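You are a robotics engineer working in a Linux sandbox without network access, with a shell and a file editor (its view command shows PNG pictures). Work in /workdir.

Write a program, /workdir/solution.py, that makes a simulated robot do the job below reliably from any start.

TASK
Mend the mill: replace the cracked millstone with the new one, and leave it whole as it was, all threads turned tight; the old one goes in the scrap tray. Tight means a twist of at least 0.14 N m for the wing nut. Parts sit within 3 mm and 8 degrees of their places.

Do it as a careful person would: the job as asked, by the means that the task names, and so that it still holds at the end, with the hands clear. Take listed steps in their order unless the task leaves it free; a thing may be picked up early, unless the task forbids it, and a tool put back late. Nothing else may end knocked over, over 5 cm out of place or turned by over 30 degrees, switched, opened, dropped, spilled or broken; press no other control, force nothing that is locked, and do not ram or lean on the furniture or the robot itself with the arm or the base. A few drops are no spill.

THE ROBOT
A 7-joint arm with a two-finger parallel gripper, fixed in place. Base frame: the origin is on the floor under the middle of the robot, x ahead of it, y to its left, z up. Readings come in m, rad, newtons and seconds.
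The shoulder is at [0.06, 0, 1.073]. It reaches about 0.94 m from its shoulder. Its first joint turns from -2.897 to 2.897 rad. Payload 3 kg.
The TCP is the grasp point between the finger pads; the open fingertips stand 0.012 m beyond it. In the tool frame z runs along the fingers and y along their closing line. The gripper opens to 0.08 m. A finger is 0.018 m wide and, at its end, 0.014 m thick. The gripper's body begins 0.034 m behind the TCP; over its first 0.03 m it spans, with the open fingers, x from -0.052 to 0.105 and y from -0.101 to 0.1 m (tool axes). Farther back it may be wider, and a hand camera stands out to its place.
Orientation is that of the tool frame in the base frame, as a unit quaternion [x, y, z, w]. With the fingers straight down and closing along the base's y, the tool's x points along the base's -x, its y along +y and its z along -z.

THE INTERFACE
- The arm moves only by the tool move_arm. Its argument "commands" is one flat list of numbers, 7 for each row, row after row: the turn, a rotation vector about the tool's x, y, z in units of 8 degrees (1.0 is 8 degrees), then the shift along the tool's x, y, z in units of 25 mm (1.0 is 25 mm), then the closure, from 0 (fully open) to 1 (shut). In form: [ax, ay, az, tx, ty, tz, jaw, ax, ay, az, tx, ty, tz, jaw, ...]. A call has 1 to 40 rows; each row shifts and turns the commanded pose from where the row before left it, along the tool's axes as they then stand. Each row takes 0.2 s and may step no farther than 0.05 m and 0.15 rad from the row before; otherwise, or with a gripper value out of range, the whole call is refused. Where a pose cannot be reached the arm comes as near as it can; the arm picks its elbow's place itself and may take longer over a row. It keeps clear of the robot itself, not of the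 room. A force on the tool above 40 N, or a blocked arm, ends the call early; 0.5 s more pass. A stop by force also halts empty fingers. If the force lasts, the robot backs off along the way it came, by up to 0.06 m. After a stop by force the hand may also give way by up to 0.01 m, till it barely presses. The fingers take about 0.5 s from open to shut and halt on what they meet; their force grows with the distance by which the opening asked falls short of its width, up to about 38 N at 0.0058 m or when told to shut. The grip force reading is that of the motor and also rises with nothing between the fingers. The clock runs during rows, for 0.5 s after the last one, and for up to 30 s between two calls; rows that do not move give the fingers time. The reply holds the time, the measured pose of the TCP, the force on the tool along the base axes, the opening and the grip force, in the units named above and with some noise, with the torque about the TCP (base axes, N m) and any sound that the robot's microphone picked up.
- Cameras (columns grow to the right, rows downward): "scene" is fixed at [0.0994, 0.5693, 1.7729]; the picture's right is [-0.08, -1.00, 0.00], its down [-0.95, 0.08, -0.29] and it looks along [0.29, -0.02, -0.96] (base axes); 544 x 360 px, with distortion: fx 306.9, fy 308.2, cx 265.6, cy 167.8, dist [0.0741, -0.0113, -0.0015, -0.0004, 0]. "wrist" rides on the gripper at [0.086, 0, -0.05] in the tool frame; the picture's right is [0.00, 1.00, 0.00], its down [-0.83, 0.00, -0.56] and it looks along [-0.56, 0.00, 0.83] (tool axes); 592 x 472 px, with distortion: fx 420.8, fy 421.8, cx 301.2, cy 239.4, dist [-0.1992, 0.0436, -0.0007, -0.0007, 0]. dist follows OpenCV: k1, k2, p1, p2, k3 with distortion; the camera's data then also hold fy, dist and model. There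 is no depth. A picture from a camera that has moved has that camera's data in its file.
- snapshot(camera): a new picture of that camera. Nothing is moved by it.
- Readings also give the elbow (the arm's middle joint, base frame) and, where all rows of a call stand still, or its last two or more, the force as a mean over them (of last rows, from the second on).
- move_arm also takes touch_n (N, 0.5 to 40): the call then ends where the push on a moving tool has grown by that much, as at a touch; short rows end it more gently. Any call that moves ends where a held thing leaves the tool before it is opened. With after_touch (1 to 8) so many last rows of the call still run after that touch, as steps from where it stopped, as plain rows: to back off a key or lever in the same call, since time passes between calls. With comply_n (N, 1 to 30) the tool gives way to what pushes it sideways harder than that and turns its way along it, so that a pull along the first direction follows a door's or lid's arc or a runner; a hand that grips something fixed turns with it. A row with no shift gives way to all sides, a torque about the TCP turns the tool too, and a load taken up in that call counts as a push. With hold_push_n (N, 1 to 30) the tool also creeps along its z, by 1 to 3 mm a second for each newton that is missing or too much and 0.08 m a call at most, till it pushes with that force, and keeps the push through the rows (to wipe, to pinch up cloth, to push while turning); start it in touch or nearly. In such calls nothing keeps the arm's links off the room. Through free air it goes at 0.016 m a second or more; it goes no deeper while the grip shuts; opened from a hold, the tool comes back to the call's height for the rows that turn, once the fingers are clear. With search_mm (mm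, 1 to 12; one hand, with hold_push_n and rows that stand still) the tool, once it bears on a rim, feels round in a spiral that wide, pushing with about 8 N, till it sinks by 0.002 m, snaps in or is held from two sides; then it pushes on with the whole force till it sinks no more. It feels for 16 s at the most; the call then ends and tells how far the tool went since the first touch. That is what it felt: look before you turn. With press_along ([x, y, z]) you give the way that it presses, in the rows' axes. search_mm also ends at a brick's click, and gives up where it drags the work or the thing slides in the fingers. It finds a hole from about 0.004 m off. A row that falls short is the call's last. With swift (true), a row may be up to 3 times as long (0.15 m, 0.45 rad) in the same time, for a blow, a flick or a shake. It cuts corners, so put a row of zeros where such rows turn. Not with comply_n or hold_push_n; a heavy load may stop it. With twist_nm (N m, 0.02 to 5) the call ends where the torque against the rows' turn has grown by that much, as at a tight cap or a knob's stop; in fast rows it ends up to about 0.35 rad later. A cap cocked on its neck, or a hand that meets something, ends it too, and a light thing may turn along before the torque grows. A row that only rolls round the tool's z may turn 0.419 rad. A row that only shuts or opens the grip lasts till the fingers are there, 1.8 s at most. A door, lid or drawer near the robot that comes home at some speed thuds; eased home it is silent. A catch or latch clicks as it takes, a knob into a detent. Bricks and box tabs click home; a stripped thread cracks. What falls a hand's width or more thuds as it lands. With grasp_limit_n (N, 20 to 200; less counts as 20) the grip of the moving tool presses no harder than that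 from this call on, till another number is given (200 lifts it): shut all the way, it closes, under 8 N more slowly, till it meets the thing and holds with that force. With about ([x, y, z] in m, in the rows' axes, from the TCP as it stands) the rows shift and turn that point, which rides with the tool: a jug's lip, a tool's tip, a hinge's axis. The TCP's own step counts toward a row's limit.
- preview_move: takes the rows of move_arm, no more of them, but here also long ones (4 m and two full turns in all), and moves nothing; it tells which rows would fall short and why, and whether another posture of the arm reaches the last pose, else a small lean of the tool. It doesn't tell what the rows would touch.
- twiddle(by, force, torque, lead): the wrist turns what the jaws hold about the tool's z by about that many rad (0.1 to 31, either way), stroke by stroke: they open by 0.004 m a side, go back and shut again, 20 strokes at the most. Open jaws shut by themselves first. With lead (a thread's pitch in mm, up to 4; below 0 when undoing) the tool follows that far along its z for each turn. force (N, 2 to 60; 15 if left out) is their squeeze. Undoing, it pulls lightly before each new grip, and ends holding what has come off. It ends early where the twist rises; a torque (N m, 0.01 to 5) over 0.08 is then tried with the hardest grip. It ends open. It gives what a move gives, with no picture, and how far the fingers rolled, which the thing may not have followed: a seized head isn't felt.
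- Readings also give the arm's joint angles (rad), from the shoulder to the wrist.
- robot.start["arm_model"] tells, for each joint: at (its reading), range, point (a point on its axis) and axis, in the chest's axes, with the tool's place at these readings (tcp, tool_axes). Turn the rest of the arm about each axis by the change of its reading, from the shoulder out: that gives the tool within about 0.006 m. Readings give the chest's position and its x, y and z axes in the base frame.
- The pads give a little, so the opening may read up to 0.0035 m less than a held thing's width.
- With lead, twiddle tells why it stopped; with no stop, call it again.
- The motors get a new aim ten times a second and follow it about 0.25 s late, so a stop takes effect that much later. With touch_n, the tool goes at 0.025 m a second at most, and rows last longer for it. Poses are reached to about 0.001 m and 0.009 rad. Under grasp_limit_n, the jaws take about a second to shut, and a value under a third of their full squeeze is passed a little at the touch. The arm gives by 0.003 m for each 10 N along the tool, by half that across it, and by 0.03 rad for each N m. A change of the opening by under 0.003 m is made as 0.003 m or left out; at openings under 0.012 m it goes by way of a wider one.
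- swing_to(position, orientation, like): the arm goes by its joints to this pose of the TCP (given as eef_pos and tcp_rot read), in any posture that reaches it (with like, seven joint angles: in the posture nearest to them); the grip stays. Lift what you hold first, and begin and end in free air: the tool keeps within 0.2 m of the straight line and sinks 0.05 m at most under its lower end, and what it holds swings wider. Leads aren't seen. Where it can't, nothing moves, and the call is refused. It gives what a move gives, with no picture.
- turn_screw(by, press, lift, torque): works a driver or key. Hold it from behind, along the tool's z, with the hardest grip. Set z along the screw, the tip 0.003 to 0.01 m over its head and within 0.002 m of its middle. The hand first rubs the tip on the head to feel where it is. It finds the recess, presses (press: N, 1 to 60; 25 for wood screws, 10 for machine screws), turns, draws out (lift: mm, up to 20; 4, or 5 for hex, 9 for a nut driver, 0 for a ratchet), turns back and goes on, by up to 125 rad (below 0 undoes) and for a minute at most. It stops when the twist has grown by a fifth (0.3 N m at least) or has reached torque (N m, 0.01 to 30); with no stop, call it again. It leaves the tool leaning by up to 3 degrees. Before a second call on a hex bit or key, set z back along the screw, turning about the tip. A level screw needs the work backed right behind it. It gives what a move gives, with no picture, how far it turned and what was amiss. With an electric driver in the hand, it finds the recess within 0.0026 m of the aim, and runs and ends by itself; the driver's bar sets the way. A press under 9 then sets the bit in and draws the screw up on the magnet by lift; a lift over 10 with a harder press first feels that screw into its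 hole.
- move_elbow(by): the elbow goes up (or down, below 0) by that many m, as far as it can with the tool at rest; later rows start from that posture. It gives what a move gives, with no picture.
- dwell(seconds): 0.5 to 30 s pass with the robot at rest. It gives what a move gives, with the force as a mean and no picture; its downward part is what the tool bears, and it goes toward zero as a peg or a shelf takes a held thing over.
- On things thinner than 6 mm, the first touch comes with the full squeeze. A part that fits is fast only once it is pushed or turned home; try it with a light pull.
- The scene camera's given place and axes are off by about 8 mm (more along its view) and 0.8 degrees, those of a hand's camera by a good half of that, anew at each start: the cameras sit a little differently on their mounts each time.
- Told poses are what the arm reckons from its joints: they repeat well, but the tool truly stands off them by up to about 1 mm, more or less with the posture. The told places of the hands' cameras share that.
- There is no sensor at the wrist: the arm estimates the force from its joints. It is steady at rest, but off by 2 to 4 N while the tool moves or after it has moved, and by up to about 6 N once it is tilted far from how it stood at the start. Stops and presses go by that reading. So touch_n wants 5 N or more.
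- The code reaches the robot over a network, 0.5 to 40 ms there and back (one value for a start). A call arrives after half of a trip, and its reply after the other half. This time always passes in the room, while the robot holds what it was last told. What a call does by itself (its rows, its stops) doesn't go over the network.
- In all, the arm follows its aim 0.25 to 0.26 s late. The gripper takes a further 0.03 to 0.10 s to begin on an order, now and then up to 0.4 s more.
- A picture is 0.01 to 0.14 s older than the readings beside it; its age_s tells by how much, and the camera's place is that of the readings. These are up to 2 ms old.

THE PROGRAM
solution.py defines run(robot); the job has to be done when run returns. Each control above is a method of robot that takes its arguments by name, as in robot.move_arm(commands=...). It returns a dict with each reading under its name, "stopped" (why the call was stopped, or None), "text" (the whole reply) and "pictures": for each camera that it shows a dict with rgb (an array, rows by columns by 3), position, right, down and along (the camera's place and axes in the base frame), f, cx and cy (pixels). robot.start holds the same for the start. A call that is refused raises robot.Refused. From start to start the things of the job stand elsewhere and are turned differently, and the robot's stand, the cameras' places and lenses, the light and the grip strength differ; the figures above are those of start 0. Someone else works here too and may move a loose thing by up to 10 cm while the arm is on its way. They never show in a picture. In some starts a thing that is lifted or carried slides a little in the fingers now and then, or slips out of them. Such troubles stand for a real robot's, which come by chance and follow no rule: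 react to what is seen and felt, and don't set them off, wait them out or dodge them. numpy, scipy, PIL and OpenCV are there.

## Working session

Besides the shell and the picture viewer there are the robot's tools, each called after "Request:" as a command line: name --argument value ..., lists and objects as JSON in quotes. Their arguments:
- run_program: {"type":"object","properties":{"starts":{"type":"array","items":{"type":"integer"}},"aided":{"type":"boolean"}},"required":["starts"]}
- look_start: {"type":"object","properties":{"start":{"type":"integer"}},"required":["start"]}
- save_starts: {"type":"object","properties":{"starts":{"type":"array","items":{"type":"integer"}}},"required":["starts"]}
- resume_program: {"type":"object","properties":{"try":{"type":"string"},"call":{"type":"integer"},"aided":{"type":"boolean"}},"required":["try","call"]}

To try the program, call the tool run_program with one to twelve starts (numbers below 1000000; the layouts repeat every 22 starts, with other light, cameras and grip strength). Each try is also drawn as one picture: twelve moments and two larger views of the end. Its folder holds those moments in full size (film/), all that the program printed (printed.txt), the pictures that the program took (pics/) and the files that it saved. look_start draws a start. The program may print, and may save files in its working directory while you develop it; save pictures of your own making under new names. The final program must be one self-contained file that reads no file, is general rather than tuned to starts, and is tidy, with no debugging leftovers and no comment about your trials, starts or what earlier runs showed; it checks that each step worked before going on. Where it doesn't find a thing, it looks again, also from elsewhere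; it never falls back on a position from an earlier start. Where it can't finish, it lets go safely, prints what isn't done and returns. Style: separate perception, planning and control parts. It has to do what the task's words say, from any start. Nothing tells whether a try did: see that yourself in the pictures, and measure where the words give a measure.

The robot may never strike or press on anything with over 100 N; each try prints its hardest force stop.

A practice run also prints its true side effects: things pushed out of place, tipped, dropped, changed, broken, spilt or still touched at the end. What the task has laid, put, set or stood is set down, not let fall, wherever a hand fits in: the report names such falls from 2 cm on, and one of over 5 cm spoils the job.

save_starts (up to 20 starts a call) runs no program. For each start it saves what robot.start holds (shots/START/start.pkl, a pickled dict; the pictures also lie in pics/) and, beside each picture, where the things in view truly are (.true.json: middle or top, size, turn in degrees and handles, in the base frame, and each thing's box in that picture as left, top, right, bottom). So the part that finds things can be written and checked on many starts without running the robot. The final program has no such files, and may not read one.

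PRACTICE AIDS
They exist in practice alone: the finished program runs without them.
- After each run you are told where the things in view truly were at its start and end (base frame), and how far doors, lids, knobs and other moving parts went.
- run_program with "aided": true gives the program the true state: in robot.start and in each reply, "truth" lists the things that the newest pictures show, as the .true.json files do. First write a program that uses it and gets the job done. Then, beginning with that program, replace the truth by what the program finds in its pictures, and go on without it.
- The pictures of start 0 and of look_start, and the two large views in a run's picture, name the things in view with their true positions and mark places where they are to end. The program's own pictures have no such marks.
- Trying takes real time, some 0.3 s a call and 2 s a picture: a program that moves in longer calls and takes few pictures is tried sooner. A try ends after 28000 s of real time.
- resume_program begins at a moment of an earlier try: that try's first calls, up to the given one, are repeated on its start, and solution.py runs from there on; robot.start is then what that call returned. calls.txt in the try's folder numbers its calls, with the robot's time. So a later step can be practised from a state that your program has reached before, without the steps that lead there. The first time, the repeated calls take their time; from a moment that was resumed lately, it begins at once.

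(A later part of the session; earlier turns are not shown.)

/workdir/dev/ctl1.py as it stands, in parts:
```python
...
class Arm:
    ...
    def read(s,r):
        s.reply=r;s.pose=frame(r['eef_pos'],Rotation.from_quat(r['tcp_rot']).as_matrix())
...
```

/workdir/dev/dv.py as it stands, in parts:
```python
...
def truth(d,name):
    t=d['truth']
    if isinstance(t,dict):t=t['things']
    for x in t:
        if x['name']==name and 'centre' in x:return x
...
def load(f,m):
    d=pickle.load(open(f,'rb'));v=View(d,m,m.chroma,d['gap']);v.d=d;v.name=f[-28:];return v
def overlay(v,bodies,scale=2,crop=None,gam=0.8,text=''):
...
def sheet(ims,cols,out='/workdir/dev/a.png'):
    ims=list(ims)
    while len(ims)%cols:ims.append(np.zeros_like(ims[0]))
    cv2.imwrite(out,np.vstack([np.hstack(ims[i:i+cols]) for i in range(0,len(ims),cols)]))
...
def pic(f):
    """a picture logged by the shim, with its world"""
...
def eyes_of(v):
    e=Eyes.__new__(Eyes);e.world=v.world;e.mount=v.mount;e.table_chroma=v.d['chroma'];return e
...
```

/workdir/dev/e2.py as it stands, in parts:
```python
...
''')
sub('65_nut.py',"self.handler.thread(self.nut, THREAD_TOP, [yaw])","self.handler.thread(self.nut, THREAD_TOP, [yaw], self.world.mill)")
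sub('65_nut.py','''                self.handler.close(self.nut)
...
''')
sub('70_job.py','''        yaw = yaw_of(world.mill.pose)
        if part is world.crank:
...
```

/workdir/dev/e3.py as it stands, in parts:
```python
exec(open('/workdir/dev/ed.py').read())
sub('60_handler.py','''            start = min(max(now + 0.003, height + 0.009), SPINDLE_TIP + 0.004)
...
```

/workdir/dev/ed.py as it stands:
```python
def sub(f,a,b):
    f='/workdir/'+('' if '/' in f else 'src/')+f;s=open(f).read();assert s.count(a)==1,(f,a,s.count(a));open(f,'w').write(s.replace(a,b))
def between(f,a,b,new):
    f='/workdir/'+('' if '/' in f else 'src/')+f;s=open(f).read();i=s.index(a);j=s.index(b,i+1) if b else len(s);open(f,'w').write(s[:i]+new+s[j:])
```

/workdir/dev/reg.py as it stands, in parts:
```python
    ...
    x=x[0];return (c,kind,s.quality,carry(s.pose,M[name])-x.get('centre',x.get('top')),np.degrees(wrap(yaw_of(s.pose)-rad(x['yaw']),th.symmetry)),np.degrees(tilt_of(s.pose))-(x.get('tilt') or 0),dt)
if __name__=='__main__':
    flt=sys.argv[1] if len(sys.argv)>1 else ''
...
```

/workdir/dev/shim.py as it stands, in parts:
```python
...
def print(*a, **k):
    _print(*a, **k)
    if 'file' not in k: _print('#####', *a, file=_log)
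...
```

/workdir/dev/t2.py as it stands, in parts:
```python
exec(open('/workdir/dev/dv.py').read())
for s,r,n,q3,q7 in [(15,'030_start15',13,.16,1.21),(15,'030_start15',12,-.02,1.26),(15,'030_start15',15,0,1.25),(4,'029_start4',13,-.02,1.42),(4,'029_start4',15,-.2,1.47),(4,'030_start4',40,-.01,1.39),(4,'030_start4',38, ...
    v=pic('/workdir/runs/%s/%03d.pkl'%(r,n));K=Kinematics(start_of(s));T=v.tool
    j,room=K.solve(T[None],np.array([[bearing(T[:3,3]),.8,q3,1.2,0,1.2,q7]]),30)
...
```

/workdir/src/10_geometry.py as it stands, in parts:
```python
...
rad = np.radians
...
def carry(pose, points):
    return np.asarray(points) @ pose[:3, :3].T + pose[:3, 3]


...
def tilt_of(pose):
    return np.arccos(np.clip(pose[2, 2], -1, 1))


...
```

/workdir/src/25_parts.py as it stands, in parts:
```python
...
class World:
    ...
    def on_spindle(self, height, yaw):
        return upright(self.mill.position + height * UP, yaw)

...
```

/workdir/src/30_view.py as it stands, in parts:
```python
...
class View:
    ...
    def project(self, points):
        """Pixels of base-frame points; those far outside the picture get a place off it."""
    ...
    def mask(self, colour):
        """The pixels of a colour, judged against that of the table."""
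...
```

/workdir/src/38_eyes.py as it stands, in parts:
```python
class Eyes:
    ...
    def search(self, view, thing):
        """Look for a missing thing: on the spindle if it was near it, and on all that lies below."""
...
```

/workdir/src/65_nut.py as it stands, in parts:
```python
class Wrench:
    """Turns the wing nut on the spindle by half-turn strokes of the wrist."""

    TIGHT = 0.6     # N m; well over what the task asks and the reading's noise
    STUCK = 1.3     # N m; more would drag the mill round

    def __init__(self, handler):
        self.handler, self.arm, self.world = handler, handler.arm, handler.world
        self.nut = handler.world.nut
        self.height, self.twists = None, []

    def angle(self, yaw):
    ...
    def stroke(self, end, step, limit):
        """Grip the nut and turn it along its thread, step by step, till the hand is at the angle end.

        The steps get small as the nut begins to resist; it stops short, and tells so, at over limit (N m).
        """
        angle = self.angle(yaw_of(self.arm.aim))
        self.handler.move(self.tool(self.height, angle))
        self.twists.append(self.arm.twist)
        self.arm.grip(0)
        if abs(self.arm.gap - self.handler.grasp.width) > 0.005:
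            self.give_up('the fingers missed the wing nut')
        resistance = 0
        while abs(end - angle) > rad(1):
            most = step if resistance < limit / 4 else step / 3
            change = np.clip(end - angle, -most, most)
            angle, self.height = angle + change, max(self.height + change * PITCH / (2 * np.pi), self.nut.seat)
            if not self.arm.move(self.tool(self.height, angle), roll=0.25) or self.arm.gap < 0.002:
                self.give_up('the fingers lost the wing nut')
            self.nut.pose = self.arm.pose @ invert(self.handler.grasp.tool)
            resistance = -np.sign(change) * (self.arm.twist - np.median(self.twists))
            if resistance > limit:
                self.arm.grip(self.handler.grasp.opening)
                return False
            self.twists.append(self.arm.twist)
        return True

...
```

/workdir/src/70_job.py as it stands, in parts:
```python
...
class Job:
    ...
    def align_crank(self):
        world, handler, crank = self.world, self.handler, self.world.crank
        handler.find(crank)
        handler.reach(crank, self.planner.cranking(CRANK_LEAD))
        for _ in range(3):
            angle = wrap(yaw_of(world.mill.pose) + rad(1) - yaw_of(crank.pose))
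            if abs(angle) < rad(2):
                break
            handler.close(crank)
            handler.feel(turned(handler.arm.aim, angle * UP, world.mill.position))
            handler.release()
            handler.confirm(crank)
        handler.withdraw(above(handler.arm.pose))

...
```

```bash
cd /workdir && f=runs/035_start25/log.txt; awk '/===== fit the crank/,/===== screw/' $f | tail -32 | cut -c1-190; awk '/===== turn the crank/,0' $f | cut -c1-170 | awk 'NR<48 || NR>72'
```

```text
c1 t446.9 move_4 p[500.1 501.9 990.5] g80.0 F[1, 0, 0] Mz0.01 q3 0.01 q7 1.29  
c2 t448.4 swing p[401.5 597.5 989.7] g80.0 F[2, 0, 0] Mz0.32 [0.9, 0.44, 0.07, 1.72, 0.52, 0.9, 0.89]  
c3 t449.8 swing p[327.9 653.1 990.2] g80.0 F[3, 0, 2] Mz0.20 [1.18, 0.56, 0.0, 1.48, 0.0, 1.1, 0.44]  
c4 t451.7 move_7 p[328.5 652.6 834.8] g80.0 F[1, 0, 3] Mz0.29 q3 0.01 q7 0.46  
c5 t452.8 move_1 p[328.3 652.7 834.7] g36.2 F[0, 0, 2] Mz0.32 q3 0.01 q7 0.46  
c6 pic 000
      SEE crank q0.86 [294.0 622.9 739.9] yaw[41.7] tilt[0.4] ERR [0.1 0.3 0.0] yaw [-0.3] truetilt 0  
c7 t454.2 move_1 p[329.4 654.0 834.3] g36.2 F[1, -1, 2] Mz0.34 q3 0.01 q7 0.46  
c8 t458.7 move_20{'touch_n': 10} p[329.1 654.9 754.7] g36.2 F[2, 0, 1] Mz0.14 q3 -0.01 q7 0.45  
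c9 pic 001
      SEE crank q0.78 [293.9 622.6 740.2] yaw[41.6] tilt[0.3] ERR [0.0 0.0 0.3] yaw [-0.4] truetilt 0  
c10 t459.9 move_1{'touch_n': 10} p[329.1 654.8 754.8] g36.2 F[2, 0, 1] Mz0.14 q3 -0.01 q7 0.45  
c11 t460.6 move_1{'touch_n': 10} p[328.7 653.3 755.1] g36.2 F[2, 0, 1] Mz0.22 q3 -0.01 q7 0.45  
c12 t461.6 move_1 p[328.9 653.4 755.2] g13.3 F[2, 1, 1] Mz0.11 q3 -0.00 q7 0.45  
c13 t464.3 move_11 p[328.7 652.3 989.8] g13.3 F[2, -1, -2] Mz0.12 q3 0.02 q7 0.46  
c14 t465.7 swing p[543.7 519.3 990.4] g13.3 F[1, 0, 2] Mz0.16 [0.81, 0.57, 0.02, 1.46, -0.01, 1.11, 0.49]  
c15 t466.8 move_3 p[543.6 520.4 930.2] g13.3 F[2, 0, 3] Mz0.13 q3 0.02 q7 0.50  
c16 pic 002
      SEE crank q0.85 [499.6 505.4 915.1] yaw[18.9] tilt[0.2] ERR [-0.0 -0.2 -0.0] yaw [-0.1] truetilt 0 slip [-0.6 0.0 0.7] [-0.1 -0.0 -0.0] 
      SEE mill q0.95 [499.7 505.8 740.4] yaw[19.4] tilt[0.0] ERR [-0.3 0.8 0.4] yaw [0.4] truetilt 0  
      SEE runner q0.83 [499.7 505.3 843.3] yaw[19.0] tilt[0.1] ERR [-0.3 0.3 1.3] yaw [0.0] truetilt 0  
c17 t469.8 move_5{'touch_n': 10} p[543.6 520.4 910.1] g13.3 F[1, 1, 0] Mz0.09 q3 0.02 q7 0.50  
c18 t470.5 move_1{'touch_n': 10} p[543.6 520.3 910.1] g13.3 F[1, 1, 0] Mz0.09 q3 0.02 q7 0.50  
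c19 t475.0 move_20{'touch_n': 10} p[543.9 521.0 879.6] g13.3 F[2, 0, 0] Mz0.24 q3 0.02 q7 0.50  
c20 pic 003
      SEE crank q0.90 [499.8 506.2 864.4] yaw[18.8] tilt[0.0] ERR [0.1 0.6 -0.6] yaw [-0.2] truetilt 0 slip [-0.5 0.3 0.9] [-0.1 -0.1 0.1] 
c21 t476.7 move_3{'touch_n': 10} p[541.9 526.7 880.2] g13.3 F[2, -3, 0] Mz0.24 q3 0.04 q7 0.39  
c22 t477.6 move_1 p[541.8 526.7 880.2] g36.2 F[2, -2, 1] Mz0.21 q3 0.04 q7 0.39  
c23 t478.7 move_3 p[541.4 526.7 930.1] g36.2 F[2, 0, 0] Mz-0.08 q3 0.05 q7 0.39  
c24 pic 004
      SEE crank q0.83 [498.7 504.8 865.9] yaw[26.4] tilt[11.4] ERR [-0.7 0.2 -1.7] yaw [0.4] truetilt 10  
===== screw on the wing nut
===== turn the crank to where it stood
c268 t714.6 move_4 p[499.5 503.5 989.6] g60.2 F[3, -1, 0] Mz0.15 q3 0.23 q7 -2.32  
c269 t716.0 swing p[580.1 533.3 990.4] g60.2 F[1, -1, 2] Mz0.20 [0.77, 0.71, 0.04, 1.23, -0.02, 1.2, -2.34]  
c270 t717.1 move_3 p[580.1 533.2 930.1] g60.2 F[2, 0, 2] Mz0.07 q3 0.04 q7 -2.33  
c271 t718.1 move_1 p[580.1 533.1 930.1] g40.2 F[2, 0, 2] Mz0.08 q3 0.04 q7 -2.33  
c272 pic 010
      SEE crank q0.79 [498.4 506.1 864.9] yaw[16.8] tilt[2.9] ERR [0.2 0.5 0.8] yaw [-0.2] truetilt 3  
c273 t719.4 move_1 p[581.4 531.9 930.0] g40.2 F[1, 0, 0] Mz0.32 q3 0.05 q7 -2.31  
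c274 t721.5 move_8{'touch_n': 10} p[582.5 531.7 898.5] g40.2 F[2, 0, 3] Mz0.04 q3 0.05 q7 -2.31  
c275 pic 011
      SEE crank q0.68 [498.8 507.0 862.1] yaw[16.4] tilt[1.9] ERR [0.4 0.8 -1.3] yaw [-0.6] truetilt 3  
c276 t723.0 move_1{'touch_n': 10} p[582.3 531.6 897.0] g40.2 F[2, 0, 2] Mz-0.05 q3 0.05 q7 -2.30  
c277 t723.7 move_1{'touch_n': 10} p[582.3 531.6 897.2] g40.2 F[2, 0, 2] Mz-0.04 q3 0.05 q7 -2.30  
c278 t724.6 move_1 p[582.3 531.6 897.4] g23.6 F[2, 0, 2] Mz-0.03 q3 0.05 q7 -2.30  
c279 t725.5 move_2{'touch_n': 10} p[580.6 536.2 897.3] g23.6 F[1, -2, 1] Mz0.14 q3 0.06 q7 -2.35  
c280 t726.5 move_1 p[580.6 536.2 897.2] g39.6 F[2, -1, 0] Mz0.11 q3 0.06 q7 -2.35  
c281 pic 012
      SEE crank q0.80 [497.4 505.8 867.3] yaw[20.7] tilt[5.6] ERR [-0.6 0.6 1.2] yaw [-0.3] truetilt 3  
c282 t728.4 move_2 p[580.5 536.2 929.3] g39.6 F[1, -1, 0] Mz0.14 q3 0.07 q7 -2.34  
===== turn the wing nut tight
c283 t729.9 move_4 p[580.8 535.9 989.3] g39.6 F[1, -1, 1] Mz0.10 q3 0.08 q7 -2.34  
c284 t731.6 swing p[561.0 533.3 991.2] g39.6 F[3, 0, 1] Mz0.10 [0.76, 0.68, 0.07, 1.28, -0.03, 1.21, -1.58]  
c285 t733.4 swing p[540.4 526.7 992.0] g39.6 F[2, -1, 0] Mz0.07 [0.81, 0.6, 0.03, 1.41, -0.01, 1.15, -0.82]  
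c286 t735.1 swing p[519.9 517.5 991.2] g39.6 F[3, 0, 0] Mz0.18 [0.83, 0.52, 0.02, 1.54, -0.0, 1.09, -0.05]  
c287 t736.8 swing p[498.7 505.7 989.8] g39.6 F[2, -1, 1] Mz0.13 [0.87, 0.44, -0.01, 1.67, 0.0, 1.03, 0.71]  
c288 t737.9 move_3 p[499.1 506.1 929.8] g39.6 F[2, -1, 2] Mz0.14 q3 -0.01 q7 0.71  
c289 t738.8 move_1 p[499.0 506.1 929.6] g59.6 F[2, -1, 2] Mz0.14 q3 -0.01 q7 0.71  
c290 pic 013
      SEE wing nut q0.92 [499.3 505.8 876.8] yaw[8.6] tilt[0.1] ERR [-0.7 0.8 -0.0] yaw [0.6] truetilt 0  
c291 t740.0 move_1 p[499.0 506.1 929.7] g59.6 F[2, -1, 2] Mz0.14 q3 -0.01 q7 0.71  
c292 t742.5 move_10{'touch_n': 10} p[499.2 506.3 893.0] g59.6 F[2, 0, 2] Mz0.08 q3 -0.01 q7 0.71  
c293 pic 014
      SEE wing nut q0.91 [498.6 505.6 877.3] yaw[9.0] tilt[0.1] ERR [-1.4 0.6 0.5] yaw [1.0] truetilt 0  
c294 t744.1 move_1{'touch_n': 10} p[497.9 505.6 893.1] g59.6 F[2, -1, 1] Mz0.11 q3 -0.00 q7 0.70  
c295 t744.8 move_1{'touch_n': 10} p[497.9 505.6 893.1] g59.6 F[2, -1, 1] Mz0.11 q3 -0.00 q7 0.70  
c296 t745.5 move_1 p[499.1 506.1 893.3] g59.6 F[2, -1, 2] Mz0.13 q3 -0.00 q7 0.70  
c297 t746.6 move_1 p[499.3 505.4 893.2] g16.9 F[2, -3, 2] Mz0.02 q3 -0.00 q7 0.70  
c298 t747.4 move_1 p[499.3 505.4 893.2] g16.9 F[2, -1, 2] Mz0.08 q3 -0.01 q7 0.73  
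c299 t748.8 move_1 p[499.3 505.4 893.2] g59.6 F[2, 0, 2] Mz0.05 q3 -0.01 q7 0.73  
c300 t751.9 move_13 p[498.9 506.0 893.6] g59.6 F[2, -1, 2] Mz0.25 q3 0.56 q7 -2.15  
c301 t752.6 move_1 p[499.2 505.6 893.1] g59.6 F[2, -1, 3] Mz0.31 q3 0.56 q7 -2.15  
c302 t753.5 move_1 p[499.1 505.3 893.1] g16.9 F[2, -1, 3] Mz0.31 q3 0.56 q7 -2.15  
c303 t754.2 move_1 p[499.1 505.3 893.1] g16.9 F[2, -1, 2] Mz0.29 q3 0.55 q7 -2.06  
c304 t754.9 move_1 p[499.1 505.4 893.1] g16.9 F[1, -1, 3] Mz0.22 q3 0.53 q7 -1.96  
c305 t755.6 move_1 p[499.1 505.4 893.0] g16.9 F[1, 0, 2] Mz0.12 q3 0.51 q7 -1.87  
c306 t756.3 move_1 p[499.1 505.5 893.0] g16.9 F[1, 0, 2] Mz0.10 q3 0.49 q7 -1.77  
c307 t757.0 move_1 p[499.1 505.4 893.0] g16.9 F[0, 0, 1] Mz-0.02 q3 0.48 q7 -1.67  
c333 t776.0 move_1 p[499.3 505.3 892.6] g16.9 F[2, -2, -2] Mz0.32 q3 0.06 q7 0.58  
c334 t776.7 move_1 p[499.5 505.4 892.7] g16.9 F[2, -4, -1] Mz0.31 q3 0.06 q7 0.61  
c335 t777.4 move_1 p[499.7 505.4 892.8] g16.9 F[3, -3, -1] Mz0.14 q3 0.05 q7 0.65  
c336 t778.1 move_1 p[499.5 505.3 892.9] g16.7 F[3, -3, -1] Mz0.00 q3 0.03 q7 0.74  
c337 t780.2 move_1 p[498.9 505.4 891.4] g60.5 F[1, 0, 2] Mz0.01 q3 0.03 q7 0.74  
c338 t783.3 move_13 p[499.3 505.5 893.6] g60.5 F[2, -1, 1] Mz0.10 q3 0.60 q7 -2.14  
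c339 t784.0 move_1 p[499.1 505.7 893.6] g60.5 F[2, 0, 1] Mz0.15 q3 0.60 q7 -2.13  
c340 t785.1 move_1 p[499.1 505.5 893.6] g16.6 F[2, -2, 1] Mz0.13 q3 0.60 q7 -2.13  
c341 t785.8 move_1 p[499.1 505.5 893.6] g16.2 F[2, -2, 1] Mz0.10 q3 0.58 q7 -2.04  
c342 t786.5 move_1 p[499.0 505.5 893.6] g15.8 F[2, 0, 1] Mz0.25 q3 0.56 q7 -1.95  
c343 t787.2 move_1 p[498.9 505.6 893.6] g15.8 F[1, 0, 1] Mz0.36 q3 0.55 q7 -1.86  
c344 t787.9 move_1 p[498.9 505.6 893.6] g15.8 F[1, -1, 1] Mz0.44 q3 0.54 q7 -1.82  
c345 t788.6 move_1 p[498.9 505.6 893.6] g15.8 F[1, -1, 1] Mz0.52 q3 0.54 q7 -1.79  
c346 t789.4 move_1 p[498.9 505.6 893.6] g15.8 F[2, -1, 1] Mz0.56 q3 0.53 q7 -1.76  
c347 t790.1 move_1 p[498.8 505.6 893.6] g16.0 F[2, -1, 1] Mz0.66 q3 0.52 q7 -1.73  
c348 t790.8 move_1 p[498.8 505.7 893.5] g16.0 F[1, 0, 1] Mz0.61 q3 0.52 q7 -1.70  
c349 t791.5 move_1 p[498.7 505.6 893.3] g16.2 F[1, 0, 1] Mz0.55 q3 0.51 q7 -1.67  
c350 t792.2 move_1 p[498.6 505.6 893.3] g16.4 F[1, 0, 2] Mz0.53 q3 0.51 q7 -1.64  
c351 t792.9 move_1 p[498.8 505.6 893.3] g16.6 F[2, 0, 2] Mz0.59 q3 0.50 q7 -1.61  
c352 t793.6 move_1 p[499.0 505.5 893.4] g16.7 F[3, -1, 2] Mz0.71 q3 0.50 q7 -1.58  
c353 t794.3 move_1 p[499.1 505.4 893.4] g16.9 F[2, -1, 1] Mz1.06 q3 0.49 q7 -1.55  
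c354 t795.7 move_1 p[499.2 505.3 893.2] g60.0 F[1, 0, 1] Mz0.30 q3 0.49 q7 -1.53  
c355 t796.6 move_2 p[498.8 505.1 931.4] g60.0 F[2, -1, 0] Mz0.15 q3 0.51 q7 -1.55  
c356 pic 015
      SEE wing nut q0.87 [499.0 505.0 875.8] yaw[-173.6] tilt[0.1] ERR [-1.0 0.1 0.0] yaw [-0.6] truetilt 0  
===== draw the hand back
c357 t798.6 move_4 p[499.2 504.9 990.4] g60.0 F[2, -1, 0] Mz0.17 q3 0.55 q7 -1.58  
c358 t800.3 swing p[439.8 410.8 1108.5] g60.0 F[1, 2, 0] Mz-0.08 [0.58, 0.05, 0.29, 1.9, -0.14, 1.26, -0.78]  
c359 t802.1 swing p[351.9 301.3 1200.3] g60.0 F[2, 1, 0] Mz0.15 [0.78, -0.4, 0.02, 2.14, 0.01, 1.47, -0.01]  
##### The mill is mended.
```

```bash
cd /workdir && python - <<'E'
exec(open('dev/ed.py').read())
sub('65_nut.py','TIGHT = 0.6 ','TIGHT = 0.7 ')
sub('65_nut.py','limit / 4','limit / 5')
sub('70_job.py','+ rad(1) - yaw_of','+ rad(2) - yaw_of')
E
for f in runs/02[7-9]*/log.txt runs/030*/log.txt runs/033*/log.txt; do python - $f <<'E'
import sys,re
L=open(sys.argv[1]).read().split('\n')
for i,l in enumerate(L):
    if 'slipped out' in l:
        prev=[x for x in L[max(0,i-8):i] if re.match(r'c\d+ t',x)]
        P=[re.search(r'(move_\d+|swing).*p\[(.*?)\] g(\S+)',x) for x in prev[-4:]]
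        nxt=[x for x in L[i:i+40] if 'SEE' in x and 'SEE mill' not in x and 'REJ' not in x][:1]
        print(sys.argv[1][5:-8],l[6:].split(': ')[0][:22],'|',' > '.join('%s z%s g%s'%(p[1],p[2].split()[2],p[3]) for p in P if p),'|',re.sub(r'ERR.*truetilt','true',nxt[0][10:]) if nxt else '')
E
done
```

```text
027_start2 fit the crank | move_1 z753.6 g36.1 > move_1 z753.6 g13.2 > move_11 z989.9 g0.0 > move_1 z990.0 g36.1 | crank q0.74 [304.1 279.7 753.7] yaw[-9.8] tilt[97.5] true 91  
029_start6 fit the new stone | move_1 z756.6 g79.9 > move_1 z756.6 g57.5 > move_11 z845.4 g0.0 > move_1 z845.5 g79.9 | new stone q0.98 [497.3 99.0 741.7] yaw[7.5] tilt[0.3] true 0  
030_start14 fit the crank | move_1 z754.1 g35.7 > move_1 z754.1 g13.3 > move_11 z816.0 g0.0 > move_1 z816.1 g36.0 | crank q0.86 [175.0 650.7 740.5] yaw[-14.8] tilt[0.2] true 0  
030_start15 fit the new stone | move_1 z756.6 g79.8 > move_1 z756.3 g59.2 > move_11 z991.5 g5.3 > move_1 z991.4 g80.0 | new stone q0.96 [420.6 687.7 742.0] yaw[1.7] tilt[0.4] true 0  
030_start8 take off the wing nut | move_5 z912.7 g16.1 > move_4 z989.4 g16.7 > swing z989.6 g0.0 > move_1 z989.5 g59.8 | wing nut q0.66 [855.0 -11.5 749.0] yaw[66.6] tilt[88.8] true 75  
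033_start25 take off the runner | move_1 z858.9 g57.0 > move_16 z916.7 g57.0 > move_4 z982.0 g0.0 > move_1 z982.1 g80.0 | runner q0.95 [500.2 505.8 842.7] yaw[19.0] tilt[0.1] true 0  
033_start25 fit the crank | move_4 z989.2 g13.2 > swing z990.5 g13.2 > move_7 z833.6 g0.0 > move_1 z833.7 g36.0 | crank q0.92 [216.8 629.8 738.9] yaw[25.4] tilt[0.6] true 0  
033_start25 fit the crank | move_1 z754.3 g36.0 > move_1 z754.4 g13.3 > move_11 z870.2 g0.0 > move_1 z870.2 g36.0 | crank q0.87 [181.3 628.8 754.5] yaw[21.6] tilt[91.7] true 91  
033_start26 fit the new stone | move_1 z756.5 g80.1 > move_1 z756.5 g57.8 > move_11 z990.2 g47.8 > move_1 z990.3 g79.7 | new stone q0.99 [530.7 504.6 742.0] yaw[2.6] tilt[0.4] true 0  
033_start34 put the cracked stone  | move_1 z837.1 g79.5 > move_1 z836.7 g59.4 > move_21 z873.6 g7.8 > move_1 z873.6 g79.8 | cracked stone q0.91 [621.6 -9.0 824.7] yaw[8.0] tilt[0.1] true 0  
```

```bash
cd /workdir && for r in runs/032_start*; do echo $r; grep DROP $r/printed.txt; done; python - <<'E'
import pickle
d=pickle.load(open('/workdir/runs/032_start1/015.pkl','rb'))
for x in d['truth']:print(x)
E
```

```text
runs/032_start0
DROP wing nut row 5 pics 13 [   4. -119.   13.] tilt 0
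DROP crank row 2 pics 18 [  78. -207.   14.] tilt 91
DROP runner row 4 pics 23 [ 41. -85.  29.] tilt 37
DROP cracked stone row 1 pics 28 [  0. -40. 100.] tilt 109
runs/032_start1
DROP wing nut row 3 pics 10 [ 36. -71.  30.] tilt 0
DROP crank row 2 pics 15 [ 247. -223.   13.] tilt 91
DROP runner row 0 pics 20 [  3.   2. 116.] tilt 0
DROP cracked stone row 3 pics 39 ?
runs/032_start11
DROP wing nut row 0 pics 10 [ -1.  -1. 156.] tilt 0
DROP crank row 2 pics 15 [  30. -127.    9.] tilt 158
DROP runner row 3 pics 20 [-974. -663. -712.] tilt 86
DROP cracked stone row 4 pics 25 [-16. -94.  21.] tilt 23
runs/032_start12
DROP wing nut row 5 pics 10 [ -35. -108.   12.] tilt 0
DROP crank row 5 pics 15 [ -15. -125.   19.] tilt 91
DROP runner row 1 pics 20 [-27. -93.  41.] tilt 155
DROP cracked stone row 4 pics 25 [  29. -102.   29.] tilt 56
runs/032_start13
DROP wing nut row 4 pics 10 [  -2. -132.   10.] tilt 90
DROP crank row 3 pics 15 [261. -66.  10.] tilt 158
DROP runner row 2 pics 20 [   1. -168.   29.] tilt 86
DROP cracked stone row 0 pics 25 [ 0. -0. 93.] tilt 0
runs/032_start16
DROP wing nut row 5 pics 10 [  50. -104.   12.] tilt 0
DROP crank row 5 pics 15 [ 200. -176.   13.] tilt 91
DROP runner row 5 pics 20 [  50. -143.   14.] tilt 0
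DROP cracked stone row 0 pics 25 [-1. -0. 92.] tilt 0
runs/032_start17
DROP wing nut row 4 pics 10 [   6. -238.    9.] tilt 90
DROP crank row 0 pics 15 [ 44.  -0. 143.] tilt 12
runs/032_start18
DROP wing nut row 2 pics 10 [ 28. -90.   9.] tilt 90
DROP crank row 3 pics 15 [  36. -147.   13.] tilt 91
DROP runner row 2 pics 20 [  32. -153.   28.] tilt 86
DROP cracked stone row 2 pics 25 [  38. -151.   25.] tilt 43
runs/032_start3
DROP wing nut row 2 pics 10 [-57. -52.  26.] tilt 120
DROP crank row 4 pics 15 [ -64. -155.   13.] tilt 91
DROP runner row 1 pics 20 [-67. -57.  39.] tilt 162
DROP cracked stone row 3 pics 25 [-108.   10.   25.] tilt 34
runs/032_start9
DROP wing nut row 5 pics 10 [-79. -90.  13.] tilt 0
DROP crank row 4 pics 15 [-24. -74.  43.] tilt 0
DROP runner row 0 pics 20 [  1.  -1. 117.] tilt 0
DROP cracked stone row 4 pics 28 [ 0. -0. 93.] tilt 0
{'name': 'seed mill foot', 'centre': [0.588, 0.546, 0.815], 'size': [0.2, 0.15, 0.15], 'yaw': -70.0, 'tilt': 0, 'foot_top_z': [0.74, 0.89]}
{'name': 'new millstone', 'centre': [0.417, 0.471, 0.75], 'size': [0.058, 0.06, 0.02], 'yaw': 19.0, 'tilt': 0, 'foot_top_z': [0.74, 0.76]}
{'name': 'runner stone', 'centre': [0.588, 0.546, 0.856], 'size': [0.058, 0.057, 0.028], 'yaw': -69.0, 'tilt': 0, 'foot_top_z': [0.842, 0.87]}
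{'name': 'mill crank', 'centre': [0.462, 0.239, 0.753], 'size': [0.111, 0.029, 0.048], 'yaw': 27.0, 'tilt': 91, 'foot_top_z': [0.737, 0.77]}
{'name': 'wing nut', 'centre': [0.532, 0.489, 0.77], 'size': [0.041, 0.018, 0.024], 'yaw': -18.0, 'tilt': 0, 'foot_top_z': [0.758, 0.782]}
{'name': 'cracked millstone', 'centre': [0.588, 0.546, 0.832], 'size': [0.058, 0.06, 0.02], 'yaw': -70.0, 'tilt': 0, 'foot_top_z': [0.822, 0.842]}
{'name': 'scrap tray', 'top': [0.785, 0.375, 0.744], 'size': [0.144, 0.114], 'yaw': -45.0}
{'name': 'scrap tray', 'centre': [0.785, 0.375, 0.752], 'size': [0.15, 0.12, 0.025], 'yaw': -45.0, 'tilt': 0, 'foot_top_z': [0.74, 0.765]}
{'name': 'seed mill leaflet', 'centre': [0.857, 0.758, 0.873], 'size': [0.42, 0.193, 0.265], 'yaw': -49.0, 'tilt': 0, 'foot_top_z': [0.74, 1.005]}
```

```bash
cd /workdir && cat > dev/fall.py <<'E'
# usage: fall.py [names] : search for dropped parts in the 032 scenes
exec(open('/workdir/dev/dv.py').read())
import re
NAMES={'new stone':'new millstone','cracked stone':'cracked millstone','runner':'runner stone','crank':'mill crank','wing nut':'wing nut'}
MID={'new stone':[0,0,.01],'cracked stone':[0,0,.01],'runner':[0,0,.014],'crank':[.0415,0,.024],'wing nut':[0,0,.0122]}
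def scenes(pat='032*'):
    for r in sorted(glob.glob('/workdir/runs/'+pat)):
        for n,p,rest in re.findall(r'DROP (.*) row \d+ pics (\d+) (.*)',open(r+'/printed.txt').read()):
            if rest!='?' and '-712' not in rest: yield r,n,int(p),rest
def judge(part,v):
    x=truth(v.d,NAMES[part.name])
    if not x: return 'no truth'
    return 'err %s tilt %.0f/%s'%(np.round((carry(part.pose,MID[part.name])-x['centre'])*1e3).astype(int),np.degrees(tilt_of(part.pose)),x['tilt'])
if __name__=='__main__':
  ims=[];want=sys.argv[1:]
  for r,n,p,rest in scenes():
    if want and not any(w in n for w in want): continue
    out=[]
    for k in range(3):
        v=pic(r+'/%03d.pkl'%(p+k));w=v.world;e=eyes_of(v);part=[t for t in w.parts if t.name==n][0]
        for t in w.stack[w.stack.index(part):]: t.seen=False
        part.pose=w.on_spindle(0.16,0);Q=[];acc=e.accept
        def accept(t,s):
            if t is part:Q.append(s.quality)
            return acc(t,s)
        e.accept=accept;t0=time.time();ok=e.search(v,part)
        out.append('%s q%.2f %s %.0fs'%('OK ' if ok else '-- ',Q[-1],judge(part,v) if ok else '',time.time()-t0))
        if ok:break
    ims.append(overlay(v,[(part.shape,part.pose)] if ok else [],crop=240,text=''))
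    print(r[-7:],n[:7],rest,' | '.join(out),flush=True)
  sheet(ims,7)
E
OMP_NUM_THREADS=1 python dev/fall.py
```

```text
_start0 wing nu [   4. -119.   13.] tilt 0 OK  q0.91 err [0 0 0] tilt 0/0 1s
_start0 crank [  78. -207.   14.] tilt 91 OK  q0.89 err [1 3 3] tilt 92/91 4s
_start0 runner [ 41. -85.  29.] tilt 37 OK  q0.68 err [  2   3 -14] tilt 180/37 6s
_start0 cracked [  0. -40. 100.] tilt 109 OK  q0.70 err [ 10 -59 -89] tilt 0/109 2s
_start1 wing nu [ 36. -71.  30.] tilt 0 OK  q0.97 err [ -8   1 -18] tilt 0/0 1s
_start1 crank [ 247. -223.   13.] tilt 91 --  q0.00  2s | --  q0.20  3s | OK  q0.83 err [-2  1 -1] tilt 95/91 4s
_start1 runner [  3.   2. 116.] tilt 0 OK  q0.99 err [-3  2  0] tilt 0/0 0s
start11 wing nu [ -1.  -1. 156.] tilt 0 OK  q0.83 err [ 1  0 -5] tilt 0/0 1s
start11 crank [  30. -127.    9.] tilt 158 OK  q0.59 err [-8  3 15] tilt 0/158 7s
start11 cracked [-16. -94.  21.] tilt 23 --  q0.46  1s | --  q0.50  1s | OK  q0.69 err [-40 -56   8] tilt 91/23 1s
start12 wing nu [ -35. -108.   12.] tilt 0 OK  q0.93 err [ 0 -1  0] tilt 0/0 1s
start12 crank [ -15. -125.   19.] tilt 91 OK  q0.79 err [-2  0 -5] tilt 91/91 5s
start12 runner [-27. -93.  41.] tilt 155 OK  q0.53 err [ -2  -2 -27] tilt 180/155 3s
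start12 cracked [  29. -102.   29.] tilt 56 --  q0.52  1s | OK  q0.58 err [-20  36 -19] tilt 0/56 1s
start13 wing nu [  -2. -132.   10.] tilt 90 OK  q0.93 err [ 0  0 -1] tilt 92/90 3s
start13 crank [261. -66.  10.] tilt 158 OK  q0.60 err [  2 -14  14] tilt 0/158 5s
start13 runner [   1. -168.   29.] tilt 86 OK  q0.75 err [2 1 1] tilt 88/86 3s
start13 cracked [ 0. -0. 93.] tilt 0 OK  q0.96 err [0 0 1] tilt 0/0 0s
start16 wing nu [  50. -104.   12.] tilt 0 OK  q0.86 err [ 1 -2  0] tilt 0/0 1s
start16 crank [ 200. -176.   13.] tilt 91 OK  q0.54 err [ -2 -10   2] tilt 91/91 4s
start16 runner [  50. -143.   14.] tilt 0 OK  q0.91 err [ 1 -1  0] tilt 0/0 1s
start16 cracked [-1. -0. 92.] tilt 0 OK  q0.93 err [ 1 -1  1] tilt 0/0 0s
start17 wing nu [   6. -238.    9.] tilt 90 OK  q0.87 err [ 0 -1  0] tilt 90/90 3s
start17 crank [ 44.  -0. 143.] tilt 12 OK  q0.76 err [1 1 1] tilt 7/12 3s
start18 wing nu [ 28. -90.   9.] tilt 90 OK  q0.87 err [0 0 0] tilt 90/90 3s
start18 crank [  36. -147.   13.] tilt 91 OK  q0.72 err [ 0  1 -1] tilt 91/91 6s
start18 runner [  32. -153.   28.] tilt 86 OK  q0.53 err [3 1 1] tilt 91/86 3s
start18 cracked [  38. -151.   25.] tilt 43 OK  q0.55 err [-54   5   3] tilt 91/43 1s
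_start3 wing nu [-57. -52.  26.] tilt 120 OK  q0.70 err [-1  0 -2] tilt 119/120 6s
_start3 crank [ -64. -155.   13.] tilt 91 OK  q0.71 err [0 1 3] tilt 88/91 7s
_start3 runner [-67. -57.  39.] tilt 162 OK  q0.53 err [ 1  2 -9] tilt 180/162 6s
_start3 cracked [-108.   10.   25.] tilt 34 OK  q0.54 err [ 59 -50   1] tilt 0/34 1s
_start9 wing nu [-79. -90.  13.] tilt 0 OK  q0.92 err [ 0 -1  0] tilt 0/0 1s
_start9 crank [-24. -74.  43.] tilt 0 OK  q0.86 err [ -6   3 -18] tilt 0/0 3s
_start9 runner [  1.  -1. 117.] tilt 0 OK  q1.00 err [ 0  1 -1] tilt 0/0 1s
_start9 cracked [ 0. -0. 93.] tilt 0 OK  q0.95 err [0 0 1] tilt 0/0 0s
```

```bash
cd /workdir && cat > dev/f2.py <<'E'
__name__='x';exec(open('/workdir/dev/fall.py').read())
ims=[]
for r,n,p,rest in scenes():
    if not ('tilt 0' not in rest and ('crack' in n or 'runner' in n) ): continue
    v=pic(r+'/%03d.pkl'%p);x=truth(v.d,NAMES[n]);c=v.project(np.array(x['centre']))
    h=90;M=np.array([[1.2,0,-1.2*(c[0]-h)],[0,1.2,-1.2*(c[1]-h)]])
    a=cv2.warpAffine((255*(v.d['rgb'][:,:,::-1]/255.)**.8).astype(np.uint8),M,(216,216))
    m=np.zeros((472,592,3),np.uint8)
    for name,col in (('table',(0,90,0)),('tan',(40,110,170)),('yellow',(0,255,255)),('grey',(128,128,128)),('white',(255,255,255))): m[v.mask(name)]=col
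    cv2.putText(a,r[-7:]+n[:5]+rest[-3:],(2,12),0,.4,(0,255,255))
    ims.append(np.vstack([a,cv2.warpAffine(m,M,(216,216),flags=0)]))
sheet(ims,5)
E
OMP_NUM_THREADS=1 python dev/f2.py
```

```text
(no output)
```

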